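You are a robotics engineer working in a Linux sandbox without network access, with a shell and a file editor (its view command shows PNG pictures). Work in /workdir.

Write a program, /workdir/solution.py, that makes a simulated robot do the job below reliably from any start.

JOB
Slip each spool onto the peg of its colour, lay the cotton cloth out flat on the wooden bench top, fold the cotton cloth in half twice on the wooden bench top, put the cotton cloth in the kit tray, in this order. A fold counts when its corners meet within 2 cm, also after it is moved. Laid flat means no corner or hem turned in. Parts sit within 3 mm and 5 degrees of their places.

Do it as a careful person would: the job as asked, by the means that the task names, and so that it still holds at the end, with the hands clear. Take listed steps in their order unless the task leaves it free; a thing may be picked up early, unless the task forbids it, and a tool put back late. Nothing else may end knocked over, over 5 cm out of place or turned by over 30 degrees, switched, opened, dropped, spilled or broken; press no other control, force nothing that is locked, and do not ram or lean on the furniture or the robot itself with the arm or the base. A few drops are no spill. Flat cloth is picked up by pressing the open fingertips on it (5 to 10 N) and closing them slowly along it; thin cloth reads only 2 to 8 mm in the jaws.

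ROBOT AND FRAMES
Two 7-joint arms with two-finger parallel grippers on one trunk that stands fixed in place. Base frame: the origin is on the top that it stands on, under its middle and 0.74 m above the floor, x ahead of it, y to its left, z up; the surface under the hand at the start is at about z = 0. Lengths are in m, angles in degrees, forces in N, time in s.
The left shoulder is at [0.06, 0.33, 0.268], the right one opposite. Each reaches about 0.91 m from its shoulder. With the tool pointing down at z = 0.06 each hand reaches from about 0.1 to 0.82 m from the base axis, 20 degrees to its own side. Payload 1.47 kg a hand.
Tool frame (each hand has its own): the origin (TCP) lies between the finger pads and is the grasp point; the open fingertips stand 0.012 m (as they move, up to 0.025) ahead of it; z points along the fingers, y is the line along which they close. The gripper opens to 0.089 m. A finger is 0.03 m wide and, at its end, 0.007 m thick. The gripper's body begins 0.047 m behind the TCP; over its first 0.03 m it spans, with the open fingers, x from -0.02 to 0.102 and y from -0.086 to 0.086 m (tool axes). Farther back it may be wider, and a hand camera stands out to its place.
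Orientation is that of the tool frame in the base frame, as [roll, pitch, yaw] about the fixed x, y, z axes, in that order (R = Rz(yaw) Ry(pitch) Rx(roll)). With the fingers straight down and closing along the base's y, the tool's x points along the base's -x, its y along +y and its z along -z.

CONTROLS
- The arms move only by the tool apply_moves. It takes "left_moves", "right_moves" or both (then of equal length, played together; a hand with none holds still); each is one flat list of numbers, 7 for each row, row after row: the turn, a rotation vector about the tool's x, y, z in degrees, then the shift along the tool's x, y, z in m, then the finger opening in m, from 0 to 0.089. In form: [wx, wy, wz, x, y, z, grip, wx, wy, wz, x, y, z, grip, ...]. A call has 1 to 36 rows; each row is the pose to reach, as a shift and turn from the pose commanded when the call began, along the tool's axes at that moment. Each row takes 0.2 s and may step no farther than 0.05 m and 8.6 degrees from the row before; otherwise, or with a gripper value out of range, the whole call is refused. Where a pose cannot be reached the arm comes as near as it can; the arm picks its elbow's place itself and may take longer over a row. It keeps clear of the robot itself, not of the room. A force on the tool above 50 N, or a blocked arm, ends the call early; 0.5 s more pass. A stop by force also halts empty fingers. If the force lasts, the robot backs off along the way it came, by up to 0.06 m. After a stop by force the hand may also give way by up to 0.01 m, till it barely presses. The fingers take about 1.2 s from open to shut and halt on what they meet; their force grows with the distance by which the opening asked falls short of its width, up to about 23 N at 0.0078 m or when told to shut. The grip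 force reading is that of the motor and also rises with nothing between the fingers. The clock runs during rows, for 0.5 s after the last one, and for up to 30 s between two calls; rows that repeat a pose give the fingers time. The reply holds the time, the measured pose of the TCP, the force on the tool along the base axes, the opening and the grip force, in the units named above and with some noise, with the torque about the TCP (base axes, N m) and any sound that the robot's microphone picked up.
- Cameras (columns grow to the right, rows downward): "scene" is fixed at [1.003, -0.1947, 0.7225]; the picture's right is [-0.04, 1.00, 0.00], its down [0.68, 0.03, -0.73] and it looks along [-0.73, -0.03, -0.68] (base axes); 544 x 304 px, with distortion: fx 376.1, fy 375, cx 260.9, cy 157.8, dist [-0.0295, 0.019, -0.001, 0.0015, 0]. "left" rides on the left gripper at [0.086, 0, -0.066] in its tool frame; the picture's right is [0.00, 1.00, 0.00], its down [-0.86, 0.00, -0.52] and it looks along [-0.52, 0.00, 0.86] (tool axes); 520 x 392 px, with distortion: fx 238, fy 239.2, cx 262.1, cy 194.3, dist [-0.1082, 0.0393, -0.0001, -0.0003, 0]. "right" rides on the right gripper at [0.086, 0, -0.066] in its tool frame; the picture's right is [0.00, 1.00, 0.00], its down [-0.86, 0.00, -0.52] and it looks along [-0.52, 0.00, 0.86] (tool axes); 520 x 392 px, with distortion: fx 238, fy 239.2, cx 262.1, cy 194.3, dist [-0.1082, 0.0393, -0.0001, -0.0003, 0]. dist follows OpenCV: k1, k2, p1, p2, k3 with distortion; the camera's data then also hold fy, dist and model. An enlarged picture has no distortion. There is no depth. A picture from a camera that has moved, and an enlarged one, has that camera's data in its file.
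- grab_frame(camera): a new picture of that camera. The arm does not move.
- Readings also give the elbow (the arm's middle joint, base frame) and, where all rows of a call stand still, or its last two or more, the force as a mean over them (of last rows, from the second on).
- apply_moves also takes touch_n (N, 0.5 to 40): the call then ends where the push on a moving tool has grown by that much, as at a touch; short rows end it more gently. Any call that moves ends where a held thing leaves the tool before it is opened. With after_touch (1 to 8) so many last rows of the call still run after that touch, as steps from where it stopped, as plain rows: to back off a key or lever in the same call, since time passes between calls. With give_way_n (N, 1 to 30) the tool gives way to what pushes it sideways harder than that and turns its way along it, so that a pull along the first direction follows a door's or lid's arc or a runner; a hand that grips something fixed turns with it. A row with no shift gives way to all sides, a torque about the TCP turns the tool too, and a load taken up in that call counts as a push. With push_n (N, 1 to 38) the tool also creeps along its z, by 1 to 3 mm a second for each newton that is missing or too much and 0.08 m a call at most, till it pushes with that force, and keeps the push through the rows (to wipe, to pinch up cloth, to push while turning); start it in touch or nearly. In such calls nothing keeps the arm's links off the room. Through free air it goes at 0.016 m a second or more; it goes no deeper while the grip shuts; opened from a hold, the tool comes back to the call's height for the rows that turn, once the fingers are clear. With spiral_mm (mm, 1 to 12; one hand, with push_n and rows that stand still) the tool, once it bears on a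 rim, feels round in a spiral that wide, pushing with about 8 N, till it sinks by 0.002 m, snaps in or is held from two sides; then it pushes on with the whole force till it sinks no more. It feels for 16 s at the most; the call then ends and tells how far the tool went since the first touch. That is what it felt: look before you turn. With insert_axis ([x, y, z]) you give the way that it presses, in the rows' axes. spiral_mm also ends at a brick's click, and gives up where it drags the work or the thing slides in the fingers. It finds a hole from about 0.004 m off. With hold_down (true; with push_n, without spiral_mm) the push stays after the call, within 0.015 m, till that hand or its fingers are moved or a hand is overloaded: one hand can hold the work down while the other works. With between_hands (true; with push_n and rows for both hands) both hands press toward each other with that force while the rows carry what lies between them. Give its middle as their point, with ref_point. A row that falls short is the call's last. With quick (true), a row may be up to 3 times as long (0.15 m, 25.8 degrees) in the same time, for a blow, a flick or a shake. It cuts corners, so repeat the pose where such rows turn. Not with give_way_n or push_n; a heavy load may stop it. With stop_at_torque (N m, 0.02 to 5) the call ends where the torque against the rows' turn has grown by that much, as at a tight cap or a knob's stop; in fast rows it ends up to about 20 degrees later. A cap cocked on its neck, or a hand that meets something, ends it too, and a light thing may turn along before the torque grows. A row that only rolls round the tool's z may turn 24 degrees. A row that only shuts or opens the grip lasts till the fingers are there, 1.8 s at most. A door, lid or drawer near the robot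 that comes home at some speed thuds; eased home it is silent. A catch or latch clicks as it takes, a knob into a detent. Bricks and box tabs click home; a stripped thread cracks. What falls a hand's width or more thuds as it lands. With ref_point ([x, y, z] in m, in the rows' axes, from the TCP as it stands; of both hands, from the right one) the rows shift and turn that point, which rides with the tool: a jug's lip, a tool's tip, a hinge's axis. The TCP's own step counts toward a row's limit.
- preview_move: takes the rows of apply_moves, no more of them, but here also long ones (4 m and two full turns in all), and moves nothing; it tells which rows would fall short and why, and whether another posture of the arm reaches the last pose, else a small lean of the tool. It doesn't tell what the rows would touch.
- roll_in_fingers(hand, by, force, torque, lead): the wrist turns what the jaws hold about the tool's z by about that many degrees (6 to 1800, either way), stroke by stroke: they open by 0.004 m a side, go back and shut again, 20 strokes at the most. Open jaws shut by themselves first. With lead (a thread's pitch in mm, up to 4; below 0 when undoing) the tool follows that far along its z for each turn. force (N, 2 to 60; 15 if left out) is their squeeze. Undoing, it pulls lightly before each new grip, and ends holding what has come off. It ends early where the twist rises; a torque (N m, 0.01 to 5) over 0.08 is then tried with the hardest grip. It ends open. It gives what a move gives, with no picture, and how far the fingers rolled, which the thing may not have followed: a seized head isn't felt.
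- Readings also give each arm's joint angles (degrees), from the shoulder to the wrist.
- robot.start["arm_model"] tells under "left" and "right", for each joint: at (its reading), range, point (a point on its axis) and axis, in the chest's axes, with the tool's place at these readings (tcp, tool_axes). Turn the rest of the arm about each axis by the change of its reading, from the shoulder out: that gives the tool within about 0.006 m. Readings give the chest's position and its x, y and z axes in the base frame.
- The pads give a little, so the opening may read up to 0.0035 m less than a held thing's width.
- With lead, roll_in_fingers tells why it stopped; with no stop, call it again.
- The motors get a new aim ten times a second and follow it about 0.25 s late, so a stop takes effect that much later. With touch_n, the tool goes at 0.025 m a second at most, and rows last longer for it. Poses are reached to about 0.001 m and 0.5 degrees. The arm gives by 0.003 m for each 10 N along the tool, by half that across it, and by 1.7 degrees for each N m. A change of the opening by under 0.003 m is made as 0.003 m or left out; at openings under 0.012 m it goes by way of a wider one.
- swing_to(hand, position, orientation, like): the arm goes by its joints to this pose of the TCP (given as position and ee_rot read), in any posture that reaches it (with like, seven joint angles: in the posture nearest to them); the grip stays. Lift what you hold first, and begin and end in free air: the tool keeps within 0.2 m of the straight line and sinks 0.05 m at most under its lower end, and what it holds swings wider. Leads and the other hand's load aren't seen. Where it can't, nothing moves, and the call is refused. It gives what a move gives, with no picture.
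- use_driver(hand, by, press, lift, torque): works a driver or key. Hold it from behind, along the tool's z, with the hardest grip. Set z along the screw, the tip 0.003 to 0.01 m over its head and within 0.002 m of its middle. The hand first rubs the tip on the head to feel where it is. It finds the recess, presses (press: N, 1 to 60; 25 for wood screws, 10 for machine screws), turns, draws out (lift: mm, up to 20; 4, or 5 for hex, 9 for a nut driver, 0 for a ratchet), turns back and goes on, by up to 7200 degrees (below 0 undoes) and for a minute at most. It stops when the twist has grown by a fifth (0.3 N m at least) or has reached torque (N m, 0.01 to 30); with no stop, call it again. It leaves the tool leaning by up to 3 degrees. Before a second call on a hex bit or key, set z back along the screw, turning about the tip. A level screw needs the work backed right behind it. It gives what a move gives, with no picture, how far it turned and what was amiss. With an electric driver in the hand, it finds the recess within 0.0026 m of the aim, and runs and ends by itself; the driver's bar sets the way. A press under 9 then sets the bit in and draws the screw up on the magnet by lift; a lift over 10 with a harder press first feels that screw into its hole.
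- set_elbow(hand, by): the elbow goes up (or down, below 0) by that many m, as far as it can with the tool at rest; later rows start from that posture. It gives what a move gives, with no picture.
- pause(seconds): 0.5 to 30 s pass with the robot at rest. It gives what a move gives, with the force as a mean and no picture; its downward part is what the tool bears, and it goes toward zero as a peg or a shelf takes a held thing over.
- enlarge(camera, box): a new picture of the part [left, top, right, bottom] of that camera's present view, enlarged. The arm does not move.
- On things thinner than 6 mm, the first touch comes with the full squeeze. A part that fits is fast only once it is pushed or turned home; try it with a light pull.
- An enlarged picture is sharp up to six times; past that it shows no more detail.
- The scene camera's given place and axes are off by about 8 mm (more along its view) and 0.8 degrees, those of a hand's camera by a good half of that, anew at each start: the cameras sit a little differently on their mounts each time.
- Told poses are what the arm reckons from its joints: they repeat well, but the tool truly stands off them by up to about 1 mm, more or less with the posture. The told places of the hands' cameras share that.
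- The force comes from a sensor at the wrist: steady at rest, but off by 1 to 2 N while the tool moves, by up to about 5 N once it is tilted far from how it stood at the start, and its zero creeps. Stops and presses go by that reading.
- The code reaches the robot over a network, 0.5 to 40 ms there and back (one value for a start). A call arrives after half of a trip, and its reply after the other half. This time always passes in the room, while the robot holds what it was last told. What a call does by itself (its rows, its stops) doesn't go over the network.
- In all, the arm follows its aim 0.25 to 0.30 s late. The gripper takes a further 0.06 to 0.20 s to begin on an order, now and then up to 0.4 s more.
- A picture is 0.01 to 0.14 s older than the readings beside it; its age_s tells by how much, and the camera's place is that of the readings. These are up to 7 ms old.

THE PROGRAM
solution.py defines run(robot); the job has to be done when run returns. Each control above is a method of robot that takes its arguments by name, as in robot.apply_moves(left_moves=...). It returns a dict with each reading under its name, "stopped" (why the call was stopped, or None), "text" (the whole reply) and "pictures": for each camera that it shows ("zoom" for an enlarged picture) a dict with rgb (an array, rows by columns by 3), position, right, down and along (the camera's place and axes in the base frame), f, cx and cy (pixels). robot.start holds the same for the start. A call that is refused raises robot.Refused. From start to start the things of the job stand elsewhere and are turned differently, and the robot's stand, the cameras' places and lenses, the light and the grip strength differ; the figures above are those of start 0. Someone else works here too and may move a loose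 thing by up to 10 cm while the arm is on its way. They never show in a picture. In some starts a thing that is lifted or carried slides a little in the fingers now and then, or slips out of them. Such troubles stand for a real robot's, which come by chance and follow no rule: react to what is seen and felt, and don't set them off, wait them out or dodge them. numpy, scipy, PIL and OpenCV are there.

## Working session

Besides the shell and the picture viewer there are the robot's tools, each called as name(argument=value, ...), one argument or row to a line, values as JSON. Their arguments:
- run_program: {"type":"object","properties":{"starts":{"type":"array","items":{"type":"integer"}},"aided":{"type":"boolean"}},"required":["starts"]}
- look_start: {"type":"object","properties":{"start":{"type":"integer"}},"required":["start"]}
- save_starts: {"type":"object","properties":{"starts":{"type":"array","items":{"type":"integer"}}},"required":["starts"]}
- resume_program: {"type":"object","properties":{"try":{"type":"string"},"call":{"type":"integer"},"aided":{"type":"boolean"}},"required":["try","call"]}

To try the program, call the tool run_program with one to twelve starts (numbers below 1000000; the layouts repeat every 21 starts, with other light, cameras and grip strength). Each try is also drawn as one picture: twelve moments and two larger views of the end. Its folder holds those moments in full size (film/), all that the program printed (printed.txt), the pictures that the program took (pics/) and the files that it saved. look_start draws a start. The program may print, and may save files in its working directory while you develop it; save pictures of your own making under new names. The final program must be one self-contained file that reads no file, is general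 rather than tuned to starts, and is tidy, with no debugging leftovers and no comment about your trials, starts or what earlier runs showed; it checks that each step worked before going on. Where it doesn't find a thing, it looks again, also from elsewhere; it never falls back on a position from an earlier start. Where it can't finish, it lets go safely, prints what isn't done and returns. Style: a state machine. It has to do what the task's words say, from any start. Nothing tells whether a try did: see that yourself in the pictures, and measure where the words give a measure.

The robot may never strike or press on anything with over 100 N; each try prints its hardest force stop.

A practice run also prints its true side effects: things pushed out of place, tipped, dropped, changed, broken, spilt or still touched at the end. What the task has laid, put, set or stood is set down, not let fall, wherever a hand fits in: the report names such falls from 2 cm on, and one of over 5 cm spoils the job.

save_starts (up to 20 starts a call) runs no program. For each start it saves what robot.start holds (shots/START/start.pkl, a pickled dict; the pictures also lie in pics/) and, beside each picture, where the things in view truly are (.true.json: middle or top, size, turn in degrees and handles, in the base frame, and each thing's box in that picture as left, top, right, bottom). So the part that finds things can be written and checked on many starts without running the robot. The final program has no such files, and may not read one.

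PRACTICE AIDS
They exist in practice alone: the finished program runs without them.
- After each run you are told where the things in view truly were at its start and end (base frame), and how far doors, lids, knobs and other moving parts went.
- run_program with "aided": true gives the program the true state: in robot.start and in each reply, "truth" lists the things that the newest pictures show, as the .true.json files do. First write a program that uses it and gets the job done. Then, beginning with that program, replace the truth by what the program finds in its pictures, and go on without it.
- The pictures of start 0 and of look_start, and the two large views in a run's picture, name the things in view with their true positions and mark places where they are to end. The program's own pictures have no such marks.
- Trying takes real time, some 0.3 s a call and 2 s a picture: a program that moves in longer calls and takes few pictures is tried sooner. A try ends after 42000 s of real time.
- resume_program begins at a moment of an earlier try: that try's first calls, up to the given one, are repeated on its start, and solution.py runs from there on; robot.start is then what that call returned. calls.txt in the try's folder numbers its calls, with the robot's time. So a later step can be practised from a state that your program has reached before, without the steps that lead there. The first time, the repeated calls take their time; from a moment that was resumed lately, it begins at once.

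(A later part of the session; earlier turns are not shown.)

```bash
cd /workdir; cut -c1-250 runs/053_start143/log.txt | sed -n '/STATE mount_spools/,$p' | head -130
```

```text
STATE mount_spools t 16.1 real 29
  [16] t=22.2 l p=[0.3806, 0.2764, 0.3672] o=[171, 2, 0] F=[0.0, 0.0, 0.2] w=0.0887 gf=0.0 j=[20, -31, -8, 123, -4, 86, 4]  
  [16] t=22.2 r p=[0.478, -0.3667, 0.2706] o=[175, 0, 0] F=[0.1, -0.1, -0.1] w=0.0887 gf=0.1 j=[9, -12, -13, 122, -3, 69, 2]  
  [18] t=23.5 r swing p=[0.4781, -0.3664, 0.2696] o=[175, 0, 0] F=[0.0, -0.3, 0.2] w=0.0887 gf=0.0 j=[-4, -11, -1, 122, 0, 69, 0]  
  [19] t=25.0 l swing p=[0.2709, 0.3454, 0.16] o=[-176, -22, -2] F=[0.1, 0.5, 0.8] w=0.0887 gf=0.1 j=[-4, -28, 0, 153, 0, 77, 0]  
  [20] t=26.3 l p=[0.2717, 0.3451, 0.1465] o=[-176, -16, -1] F=[-0.3, 0.4, 0.7] w=0.056 gf=0.0 j=[-4, -33, 0, 159, 0, 70, 0]  
  [22] t=27.5 l p=[0.2702, 0.3453, 0.0798] o=[-176, -12, -1] F=[0.0, 0.3, 0.6] w=0.056 gf=0.0 j=[-4, -28, 0, 168, 0, 52, 0]  
  [23] t=29.3 l p=[0.2711, 0.345, 0.0515] o=[-176, -12, -1] F=[-0.1, 0.1, 0.6] w=0.056 gf=0.1 j=[-4, -21, 0, 170, 0, 44, 0] touch_n=7 
  [24] t=30.6 l p=[0.2713, 0.3449, 0.0517] o=[-176, -12, -1] F=[-0.1, -0.1, 1.0] w=0.034 gf=26.9 j=[-4, -21, 0, 170, 0, 44, 0]  
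  [25] t=32.6 l p=[0.4824, 0.2535, 0.1161] o=[170, -12, 2] F=[0.0, 0.6, 0.5] w=0.032 gf=0.8 j=[4, 10, 7, 123, -2, 59, 1]  
  [27] t=33.1 l p=[0.4822, 0.2534, 0.1152] o=[170, -12, 2] F=[0.2, 0.2, 0.7] w=0.0 gf=11.2 j=[4, 10, 7, 123, -2, 59, 1]  STOP stopped in row 1 (left hand): the held thing left the tool; the commanded pose is now the measured one
SLIP_ON failed (None, [479.9, 254.1], 12, (0.1035))
  [28] t=34.6 l p=[0.4823, 0.2534, 0.1151] o=[170, -12, 2] F=[-0.1, 0.3, 0.4] w=0.056 gf=0.1 j=[4, 10, 7, 123, -2, 59, 1]  
TROUBLE stopped in row 1 (left hand): the held thing left the tool; the commanded pose is now the measured one ['mount_spools:1983', 'mount:1205', 'deliver:1223', 'g:2175', 'slip_on:1229', 'go:353'] lwall-4
TRUE trouble call 28 [[195, -486, 18], [284, -458, 36], [349, -481, 3], [255, -304, 1]] open 0.23 top 0.073 spread [95, 200]
mount_spools: stopped in row 1 (left hand): the held thing left the tool; the commanded pose is now the measured one
  [29] t=35.4 l p=[0.482, 0.2534, 0.1305] o=[170, -12, 2] F=[-0.1, 0.4, 0.2] w=0.056 gf=0.0 j=[4, 8, 7, 122, -1, 62, 1]  
STATE mount_spools t 35.4 real 55
  [30] t=38.0 l p=[0.3869, 0.2723, 0.3662] o=[170, 2, 0] F=[0.1, 0.0, 0.0] w=0.0887 gf=0.1 j=[3, -29, 5, 122, 2, 86, -2]  
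  [32] t=39.6 l swing p=[0.2657, 0.2137, 0.1594] o=[150, -14, 8] F=[0.1, 0.5, 0.1] w=0.0887 gf=0.0 j=[30, -29, 0, 154, 0, 71, 0]  
  [33] t=41.4 l p=[0.2644, 0.2138, 0.1476] o=[150, -3, 2] F=[-0.1, -0.1, 0.0] w=0.0555 gf=0.0 j=[30, -41, 0, 164, 0, 60, 0]  
  [35] t=42.6 l p=[0.2628, 0.2151, 0.0804] o=[150, 0, 0] F=[0.0, 0.0, 0.3] w=0.0555 gf=0.0 j=[30, -34, 0, 174, 0, 40, 0]  
  [36] t=44.4 l p=[0.2638, 0.2148, 0.0522] o=[151, 0, 0] F=[0.0, 0.1, 0.1] w=0.0555 gf=0.2 j=[29, -27, 0, 176, 0, 31, 0] touch_n=7 
  [37] t=45.7 l p=[0.2637, 0.2148, 0.0522] o=[151, 0, 0] F=[-0.1, 0.1, 0.5] w=0.034 gf=26.8 j=[29, -27, 0, 176, 0, 31, 0]  
  [38] t=48.6 l p=[0.4753, 0.3728, 0.1153] o=[-174, 0, 0] F=[-0.1, 0.1, -0.2] w=0.034 gf=26.6 j=[10, 0, -16, 137, 0, 43, 0]  
  [40] t=50.6 l p=[0.4755, 0.3744, 0.1115] o=[-174, 0, 0] F=[0.0, 0.1, -0.1] w=0.034 gf=26.6 j=[9, 0, -16, 138, 0, 42, 0]  
  [41] t=54.6 l p=[0.4757, 0.3743, 0.0521] o=[-174, 0, 0] F=[0.1, 0.0, 0.7] w=0.034 gf=26.8 j=[9, 9, -15, 140, 4, 32, -3] touch_n=3 STOP stopped in row 16 (left hand): the force on the tool changed by as much as was asked; the commanded pose now l
SLIP_ON (True_, [474.8, 373.9], 0, (0.0401))
  [42] t=55.6 l p=[0.4757, 0.3743, 0.052] o=[-174, 0, 0] F=[-0.2, -0.2, 0.2] w=0.0447 gf=0.0 j=[9, 9, -15, 140, 4, 32, -3]  
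  [43] t=56.7 l p=[0.475, 0.3747, 0.1165] o=[-174, 0, 0] F=[0.3, 0.2, 0.2] w=0.0447 gf=0.0 j=[9, 0, -15, 137, 0, 43, 0]  
  [44] t=58.2 l p=[0.3634, 0.2284, 0.1467] o=[161, 0, 0] F=[0.3, 0.2, -0.2] w=0.056 gf=0.0 j=[21, -23, -2, 154, -1, 49, 1]  
  [46] t=59.5 l p=[0.3624, 0.2288, 0.079] o=[162, 0, 0] F=[-0.1, 0.2, -0.1] w=0.056 gf=0.1 j=[21, -13, -2, 158, -1, 35, 1]  
  [47] t=61.2 l p=[0.3636, 0.2282, 0.0526] o=[162, 0, 0] F=[0.0, -0.1, 0.2] w=0.056 gf=0.0 j=[21, -7, -2, 159, -1, 28, 0] touch_n=7 
  [48] t=62.6 l p=[0.3636, 0.2282, 0.0527] o=[161, 0, 0] F=[0.1, 0.2, 0.3] w=0.0335 gf=26.7 j=[21, -8, -2, 160, 0, 28, 0]  
  [49] t=65.1 l p=[0.4772, 0.3129, 0.1164] o=[178, 0, 0] F=[0.1, 0.1, -0.3] w=0.0335 gf=26.6 j=[12, 0, -10, 137, 0, 43, 0]  
  [51] t=67.1 l p=[0.4774, 0.3143, 0.1118] o=[178, 0, 0] F=[0.1, -0.1, 0.0] w=0.0335 gf=26.5 j=[12, 0, -10, 138, 0, 42, 0]  
  [52] t=71.1 l p=[0.4774, 0.3145, 0.053] o=[178, 0, 0] F=[0.0, 0.0, 0.9] w=0.0333 gf=26.5 j=[12, 9, -9, 140, 2, 32, -1] touch_n=3 STOP stopped in row 16 (left hand): the force on the tool changed by as much as was asked; the commanded pose now l
SLIP_ON (True_, [477.5, 313.4], 0, (0.041))
  [53] t=72.3 l p=[0.4773, 0.3145, 0.0529] o=[178, 0, 0] F=[0.1, -0.1, 0.2] w=0.0445 gf=0.0 j=[12, 9, -9, 140, 2, 32, -1]  
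  [54] t=73.2 l p=[0.4777, 0.3153, 0.116] o=[178, 0, 0] F=[0.2, 0.1, -0.2] w=0.0445 gf=0.1 j=[12, 0, -9, 137, -1, 43, 0]  
  [55] t=74.5 l p=[0.3698, 0.3238, 0.1473] o=[179, 0, 0] F=[0.7, 0.3, 0.4] w=0.056 gf=0.0 j=[9, -26, -8, 155, -5, 50, 4]  
  [57] t=75.8 l p=[0.3694, 0.324, 0.0798] o=[179, 0, 0] F=[0.1, -0.1, 0.1] w=0.056 gf=0.1 j=[10, -15, -10, 160, -4, 35, 2]  
  [58] t=77.5 l p=[0.3695, 0.3239, 0.0513] o=[179, 0, 0] F=[0.1, 0.0, 0.3] w=0.056 gf=0.0 j=[10, -9, -10, 161, -3, 28, 3] touch_n=7 
  [59] t=78.9 l p=[0.3698, 0.3238, 0.0516] o=[179, 0, 0] F=[0.1, -0.3, 0.5] w=0.034 gf=26.8 j=[10, -9, -10, 161, -3, 28, 3]  
  [60] t=80.8 l p=[0.4815, 0.1928, 0.1165] o=[162, 0, 0] F=[0.0, 0.2, 0.0] w=0.0 gf=1.4 j=[19, 4, -1, 132, 0, 44, 1]  STOP stopped in row 6 (left hand): the held thing left the tool; the commanded pose is now the measured one
  [61] t=82.4 l p=[0.4819, 0.1927, 0.1167] o=[162, 0, 0] F=[0.0, 0.1, 0.2] w=0.056 gf=0.1 j=[19, 4, -1, 132, 0, 44, 1]  
TROUBLE stopped in row 6 (left hand): the held thing left the tool; the commanded pose is now the measured one ['mount_spools:1983', 'mount:1205', 'deliver:1218', 'go:353'] lwall-9
TRUE trouble call 61 [[195, -486, 18], [284, -458, 36], [349, -481, 3], [255, -304, 1]] open 0.23 top 0.073 spread [95, 200]
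mount_spools: stopped in row 6 (left hand): the held thing left the tool; the commanded pose is now the measured one
  [62] t=83.2 l p=[0.4809, 0.1931, 0.1296] o=[162, 0, 0] F=[0.0, 0.0, -0.3] w=0.056 gf=0.0 j=[19, 3, -1, 131, 0, 46, 1]  
STATE mount_spools t 83.2 real 125
  [63] t=84.9 l p=[0.3869, 0.2723, 0.3675] o=[170, 2, 0] F=[0.2, -0.1, 0.0] w=0.0887 gf=0.0 j=[14, -29, -3, 122, -2, 86, 2]  
  [65] t=86.7 l p=[0.3986, 0.2693, 0.147] o=[170, 0, 0] F=[0.0, 0.2, -0.3] w=0.056 gf=0.0 j=[14, -18, -4, 149, -1, 49, 1]  
  [67] t=88.0 l p=[0.4002, 0.2688, 0.0793] o=[169, 0, 0] F=[0.2, 0.0, -0.1] w=0.056 gf=0.0 j=[14, -8, -4, 154, -1, 34, 0]  
  [68] t=89.7 l p=[0.3985, 0.2701, 0.0521] o=[170, 0, 0] F=[0.1, 0.1, 0.0] w=0.056 gf=0.1 j=[14, -3, -4, 155, 0, 28, 0] touch_n=7 
  [69] t=91.3 l p=[0.3986, 0.2701, 0.0523] o=[170, 0, 0] F=[-0.1, 0.1, 0.2] w=0.0333 gf=27.1 j=[14, -3, -4, 155, 0, 28, 0]  
  [70] t=93.4 l p=[0.4802, 0.254, 0.1155] o=[170, 0, 0] F=[0.1, 0.1, -0.1] w=0.0333 gf=26.2 j=[14, 2, -4, 135, 0, 43, 0]  
  [72] t=96.0 l p=[0.388, 0.271, 0.3662] o=[170, 1, 0] F=[0.1, 0.1, -0.4] w=0.0328 gf=26.9 j=[15, -29, -4, 122, -2, 86, 2]  
  [74] t=99.0 l p=[0.4791, 0.254, 0.1175] o=[170, 0, 0] F=[0.4, 0.0, -0.3] w=0.0328 gf=26.9 j=[15, 1, -4, 136, 0, 43, 0]  
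  [76] t=100.8 l p=[0.3866, 0.2722, 0.3664] o=[170, 1, 0] F=[0.3, 0.1, -0.6] w=0.0328 gf=26.5 j=[16, -29, -4, 121, -2, 86, 2]  
  [78] t=103.0 l p=[0.48, 0.2536, 0.1168] o=[169, 0, 0] F=[0.3, 0.1, -0.3] w=0.0328 gf=26.8 j=[15, 1, -5, 135, 1, 43, -1]  
  [80] t=105.7 l p=[0.386, 0.2705, 0.3666] o=[170, 2, 0] F=[0.2, -0.2, -0.4] w=0.0328 gf=26.8 j=[14, -29, -3, 122, -2, 86, 2]  
  [82] t=107.9 l p=[0.3927, 0.2099, 0.1163] o=[160, 0, 0] F=[0.2, 0.0, 0.1] w=0.0328 gf=26.5 j=[20, -12, 0, 150, 0, 42, 0]  
  [83] t=111.5 l p=[0.3925, 0.2096, 0.0521] o=[160, 0, 0] F=[0.1, 0.2, 0.2] w=0.0328 gf=26.7 j=[20, -1, 0, 153, -1, 29, 1] touch_n=3 STOP stopped in row 15 (left hand): the force on the tool changed by as much as was asked; the commanded pose now l
  [84] t=112.8 l p=[0.3925, 0.2095, 0.0521] o=[160, 0, 0] F=[0.2, -0.1, -0.3] w=0.056 gf=0.0 j=[20, -1, 0, 153, -1, 29, 1]  
TROUBLE the spool does not go onto its peg ['mount_spools:1983', 'mount:1205', 'deliver:1225'] lwall-146
TRUE trouble call 84 [[195, -486, 18], [284, -458, 36], [349, -481, 3], [255, -304, 1]] open 0.23 top 0.073 spread [95, 200]
mount_spools: the spool does not go onto its peg
  [85] t=113.8 l p=[0.3925, 0.2102, 0.1298] o=[160, 0, 0] F=[0.3, 0.1, -0.3] w=0.056 gf=0.0 j=[20, -14, 0, 149, 0, 45, 0]  
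STATE mount_spools t 113.8 real 176
  [86] t=116.0 l p=[0.3561, 0.2785, 0.4525] o=[170, 8, -2] F=[0.2, -0.2, -0.4] w=0.0887 gf=0.1 j=[14, -36, -2, 113, -1, 94, 2]  
  [88] t=118.5 l p=[0.3925, 0.2085, 0.1466] o=[160, 0, 0] F=[0.2, -0.3, 0.0] w=0.056 gf=0.0 j=[20, -16, 1, 148, 0, 48, 0]  
  [90] t=119.7 l p=[0.3933, 0.2083, 0.081] o=[160, 0, 0] F=[0.2, -0.1, 0.1] w=0.056 gf=0.1 j=[19, -6, 1, 152, 0, 35, 0]  
  [91] t=121.5 l p=[0.3923, 0.2079, 0.0518] o=[160, 0, 0] F=[0.1, 0.0, -0.1] w=0.056 gf=0.0 j=[19, -1, 1, 153, 0, 28, 0] touch_n=7 
  [92] t=122.8 l p=[0.392, 0.2079, 0.0514] o=[160, 0, 0] F=[0.0, -0.1, 0.2] w=0.0328 gf=27.2 j=[19, -1, 1, 153, 0, 28, 0]  
  [93] t=125.1 l p=[0.4792, 0.2544, 0.1156] o=[170, 0, 0] F=[0.4, 0.0, -0.3] w=0.0328 gf=26.6 j=[14, 1, -4, 136, 0, 43, 0]  
  [95] t=127.8 l p=[0.3875, 0.274, 0.3681] o=[170, 2, -1] F=[0.4, 0.0, -0.1] w=0.0328 gf=26.7 j=[13, -29, -2, 122, -1, 86, 1]  
  [97] t=129.9 l p=[0.4795, 0.254, 0.1158] o=[170, 0, 0] F=[0.1, -0.3, 0.0] w=0.0328 gf=26.8 j=[13, 1, -2, 136, 0, 43, 0]  
  [99] t=131.8 l p=[0.3859, 0.2729, 0.3657] o=[170, 1, 0] F=[0.0, -0.2, -0.5] w=0.0328 gf=27.3 j=[14, -29, -3, 122, -2, 86, 1]  
  [101] t=134.0 l p=[0.4809, 0.254, 0.117] o=[170, 0, 0] F=[0.0, 0.0, -0.2] w=0.0328 gf=26.7 j=[14, 2, -4, 135, 0, 43, 0]  
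  [103] t=135.9 l p=[0.3872, 0.2725, 0.3668] o=[170, 1, -1] F=[0.3, -0.3, -0.5] w=0.0328 gf=26.8 j=[13, -29, -3, 121, -1, 86, 1]  
  [105] t=138.8 l p=[0.3948, 0.2105, 0.1168] o=[160, 0, 0] F=[0.3, -0.1, -0.3] w=0.0328 gf=27.0 j=[19, -12, 1, 150, 0, 42, 0]  
  [106] t=142.5 l p=[0.3945, 0.2105, 0.0513] o=[160, 0, 0] F=[0.0, 0.0, 0.6] w=0.0328 gf=27.0 j=[19, -1, 1, 153, -1, 28, 1] touch_n=3 STOP stopped in row 15 (left hand): the force on the tool changed by as much as was asked; the commanded pose now l
  [107] t=144.7 l p=[0.3934, 0.2107, 0.0503] o=[160, 0, 0] F=[0.3, -0.1, -0.1] w=0.056 gf=0.1 j=[19, -1, 1, 153, -1, 28, 1]  
TROUBLE the spool does not go onto its peg ['mount_spools:1983', 'mount:1205', 'deliver:1225'] lwall-145
TRUE trouble call 107 [[195, -486, 18], [284, -458, 36], [349, -481, 3], [255, -304, 1]] open 0.23 top 0.073 spread [95, 200]
mount_spools: the spool does not go onto its peg
  [108] t=145.6 l p=[0.3928, 0.2112, 0.1305] o=[160, 0, 0] F=[0.1, 0.1, -0.2] w=0.056 gf=0.0 j=[18, -14, 1, 149, 0, 45, 0]  
STATE mount_spools t 145.6 real 217
  [109] t=147.8 l p=[0.3574, 0.2783, 0.452] o=[170, 8, -1] F=[0.3, -0.2, -0.7] w=0.0887 gf=0.0 j=[13, -35, -2, 113, -1, 94, 2]  
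  [111] t=150.1 l p=[0.3958, 0.2087, 0.1471] o=[160, 0, 0] F=[0.0, -0.1, 0.1] w=0.0555 gf=0.0 j=[17, -15, 3, 147, 1, 48, -1]  
  [113] t=151.4 l p=[0.3946, 0.2089, 0.0808] o=[160, 0, 0] F=[0.4, -0.2, 0.1] w=0.0555 gf=0.1 j=[17, -6, 3, 152, 0, 34, 0]  
  [114] t=153.1 l p=[0.3933, 0.2091, 0.0514] o=[160, 0, 0] F=[-0.1, 0.3, 0.1] w=0.0555 gf=0.0 j=[17, -1, 3, 152, 0, 29, 0] touch_n=7 
  [115] t=154.5 l p=[0.3935, 0.209, 0.0513] o=[160, 0, 0] F=[0.2, 0.2, 0.2] w=0.0328 gf=27.1 j=[17, -1, 3, 152, 0, 29, 0]  
  [116] t=156.1 l p=[0.4804, 0.2544, 0.1154] o=[170, 0, 0] F=[-0.3, -0.1, -0.5] w=0.0328 gf=27.1 j=[12, 2, -1, 135, 0, 43, 0]  
  [118] t=157.9 l p=[0.3854, 0.272, 0.3669] o=[170, 2, 0] F=[0.1, -0.1, -0.7] w=0.0328 gf=25.9 j=[13, -30, -2, 122, -1, 86, 1]  
  [120] t=160.1 l p=[0.4802, 0.2531, 0.1161] o=[170, 0, 0] F=[-0.4, 0.0, 0.0] w=0.0328 gf=26.7 j=[13, 2, -2, 135, 0, 43, 0]  
  [122] t=162.0 l p=[0.3867, 0.2726, 0.3668] o=[170, 1, 0] F=[0.2, -0.2, -1.0] w=0.0328 gf=26.9 j=[12, -29, -2, 122, -1, 86, 0]  
  [124] t=164.2 l p=[0.4808, 0.2542, 0.1167] o=[170, 0, 0] F=[0.0, 0.2, 0.1] w=0.0328 gf=27.2 j=[12, 2, -2, 135, 0, 43, 0]  
  [126] t=166.2 l p=[0.3871, 0.2717, 0.3667] o=[170, 2, 0] F=[0.1, -0.4, -0.2] w=0.0328 gf=27.3 j=[13, -29, -2, 122, -1, 86, 1]  
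  [128] t=168.4 l p=[0.3933, 0.2087, 0.1164] o=[161, 0, 0] F=[-0.4, 0.0, -0.4] w=0.0328 gf=26.5 j=[18, -12, 2, 150, 1, 42, 0]  
  [129] t=172.0 l p=[0.3932, 0.209, 0.0514] o=[161, 0, 0] F=[0.1, 0.0, 0.4] w=0.0328 gf=27.0 j=[17, -1, 3, 152, 0, 29, 0] touch_n=3 STOP stopped in row 15 (left hand): the force on the tool changed by as much as was asked; the commanded pose now l
  [130] t=173.2 l p=[0.3932, 0.209, 0.0514] o=[161, 0, 0] F=[0.3, -0.1, -0.1] w=0.056 gf=0.0 j=[17, -1, 3, 152, 0, 29, 0]  
TROUBLE the spool does not go onto its peg ['mount_spools:1983', 'mount:1205', 'deliver:1225'] lwall-145
TRUE trouble call 130 [[195, -486, 18], [284, -458, 36], [349, -481, 3], [255, -304, 1]] open 0.23 top 0.073 spread [95, 200]
mount_spools: the spool does not go onto its peg
  [131] t=174.1 l p=[0.3922, 0.209, 0.1303] o=[160, 0, 0] F=[0.4, -0.1, -0.2] w=0.056 gf=0.0 j=[17, -14, 3, 149, 1, 45, 0]  
STATE mount_spools t 174.1 real 253
  [132] t=176.3 l p=[0.357, 0.2783, 0.452] o=[170, 8, -1] F=[0.1, -0.1, -0.5] w=0.0885 gf=0.0 j=[12, -36, -1, 113, -1, 94, 1]  
  [134] t=178.6 l p=[0.3931, 0.206, 0.1472] o=[160, 0, 0] F=[0.1, -0.3, 0.2] w=0.0555 gf=0.0 j=[16, -16, 4, 147, 1, 48, -1]  
  [136] t=179.9 l p=[0.3929, 0.207, 0.0802] o=[160, 0, 0] F=[0.0, -0.2, -0.3] w=0.0555 gf=0.0 j=[16, -6, 4, 152, 2, 35, -1]  
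  [137] t=181.6 l p=[0.3931, 0.2066, 0.0512] o=[160, 0, 0] F=[0.3, -0.1, -0.1] w=0.0555 gf=0.2 j=[16, -1, 5, 153, 0, 28, 0] touch_n=7 
  [138] t=183.2 l p=[0.3932, 0.2066, 0.0524] o=[160, 0, 0] F=[0.2, 0.0, -0.1] w=0.0328 gf=27.1 j=[16, -1, 5, 153, 0, 28, 0]  
  [139] t=185.5 l p=[0.4792, 0.2535, 0.1157] o=[170, 0, 0] F=[0.1, -0.1, -0.1] w=0.0328 gf=27.0 j=[10, 2, 0, 135, 0, 43, 0]  
  [141] t=188.1 l p=[0.3863, 0.2721, 0.3662] o=[170, 1, 0] F=[0.2, -0.2, -0.3] w=0.0328 gf=27.0 j=[12, -29, -2, 122, -1, 86, 1]  
  [143] t=190.3 l p=[0.4811, 0.2543, 0.1167] o=[170, 1, 0] F=[0.2, 0.0, -0.4] w=0.0328 gf=27.3 j=[12, 1, -2, 136, 0, 43, 0]  
  [145] t=192.2 l p=[0.3867, 0.2727, 0.3664] o=[170, 1, 0] F=[0.4, -0.3, -0.3] w=0.0328 gf=26.7 j=[11, -29, -1, 121, 0, 86, 0]  
  [147] t=194.4 l p=[0.4809, 0.2532, 0.1169] o=[170, 0, 0] F=[0.2, -0.4, -0.1] w=0.0328 gf=26.6 j=[11, 1, -1, 135, 0, 43, 0]  
  [149] t=196.4 l p=[0.387, 0.2728, 0.3675] o=[170, 1, 0] F=[0.3, -0.3, -0.6] w=0.0328 gf=27.0 j=[12, -29, -2, 121, -1, 86, 1]  
  [151] t=198.7 l p=[0.3928, 0.2091, 0.1154] o=[160, 0, 0] F=[0.1, 0.0, -0.2] w=0.0328 gf=26.6 j=[17, -12, 3, 150, 1, 42, -1]  
  [152] t=202.4 l p=[0.3932, 0.2087, 0.0515] o=[160, 0, 0] F=[-0.6, 0.0, 0.8] w=0.0328 gf=27.2 j=[16, -1, 4, 153, 1, 28, 0] touch_n=3 STOP stopped in row 15 (left hand): the force on the tool changed by as much as was asked; the commanded pose now l
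  [153] t=203.6 l p=[0.3932, 0.2087, 0.0514] o=[160, 0, 0] F=[-0.1, 0.1, 0.1] w=0.056 gf=0.0 j=[16, -1, 4, 153, 1, 28, 0]  
TROUBLE the spool does not go onto its peg ['mount_spools:1983', 'mount:1205', 'deliver:1225'] lwall-145
TRUE trouble call 153 [[195, -486, 18], [284, -458, 36], [349, -481, 3], [255, -304, 1]] open 0.23 top 0.073 spread [95, 200]
mount_spools: the spool does not go onto its peg
  [154] t=204.5 l p=[0.3935, 0.2089, 0.1295] o=[160, 0, 0] F=[0.2, -0.1, -0.2] w=0.056 gf=0.1 j=[16, -14, 4, 149, 2, 44, -1]  
STATE mount_spools t 204.5 real 290
  [155] t=206.7 l p=[0.3557, 0.2771, 0.4531] o=[170, 8, -1] F=[0.2, -0.3, -0.8] w=0.0887 gf=0.1 j=[11, -36, 0, 113, 0, 94, 0]  
  [157] t=209.0 l p=[0.3931, 0.2069, 0.1467] o=[160, 0, 0] F=[0.0, -0.8, 0.4] w=0.0555 gf=0.1 j=[15, -15, 5, 147, 2, 48, -2]  
  [159] t=210.3 l p=[0.392, 0.2079, 0.0808] o=[160, 0, 0] F=[0.2, -0.1, -0.1] w=0.0555 gf=0.1 j=[15, -6, 5, 152, 1, 35, -1]  
```

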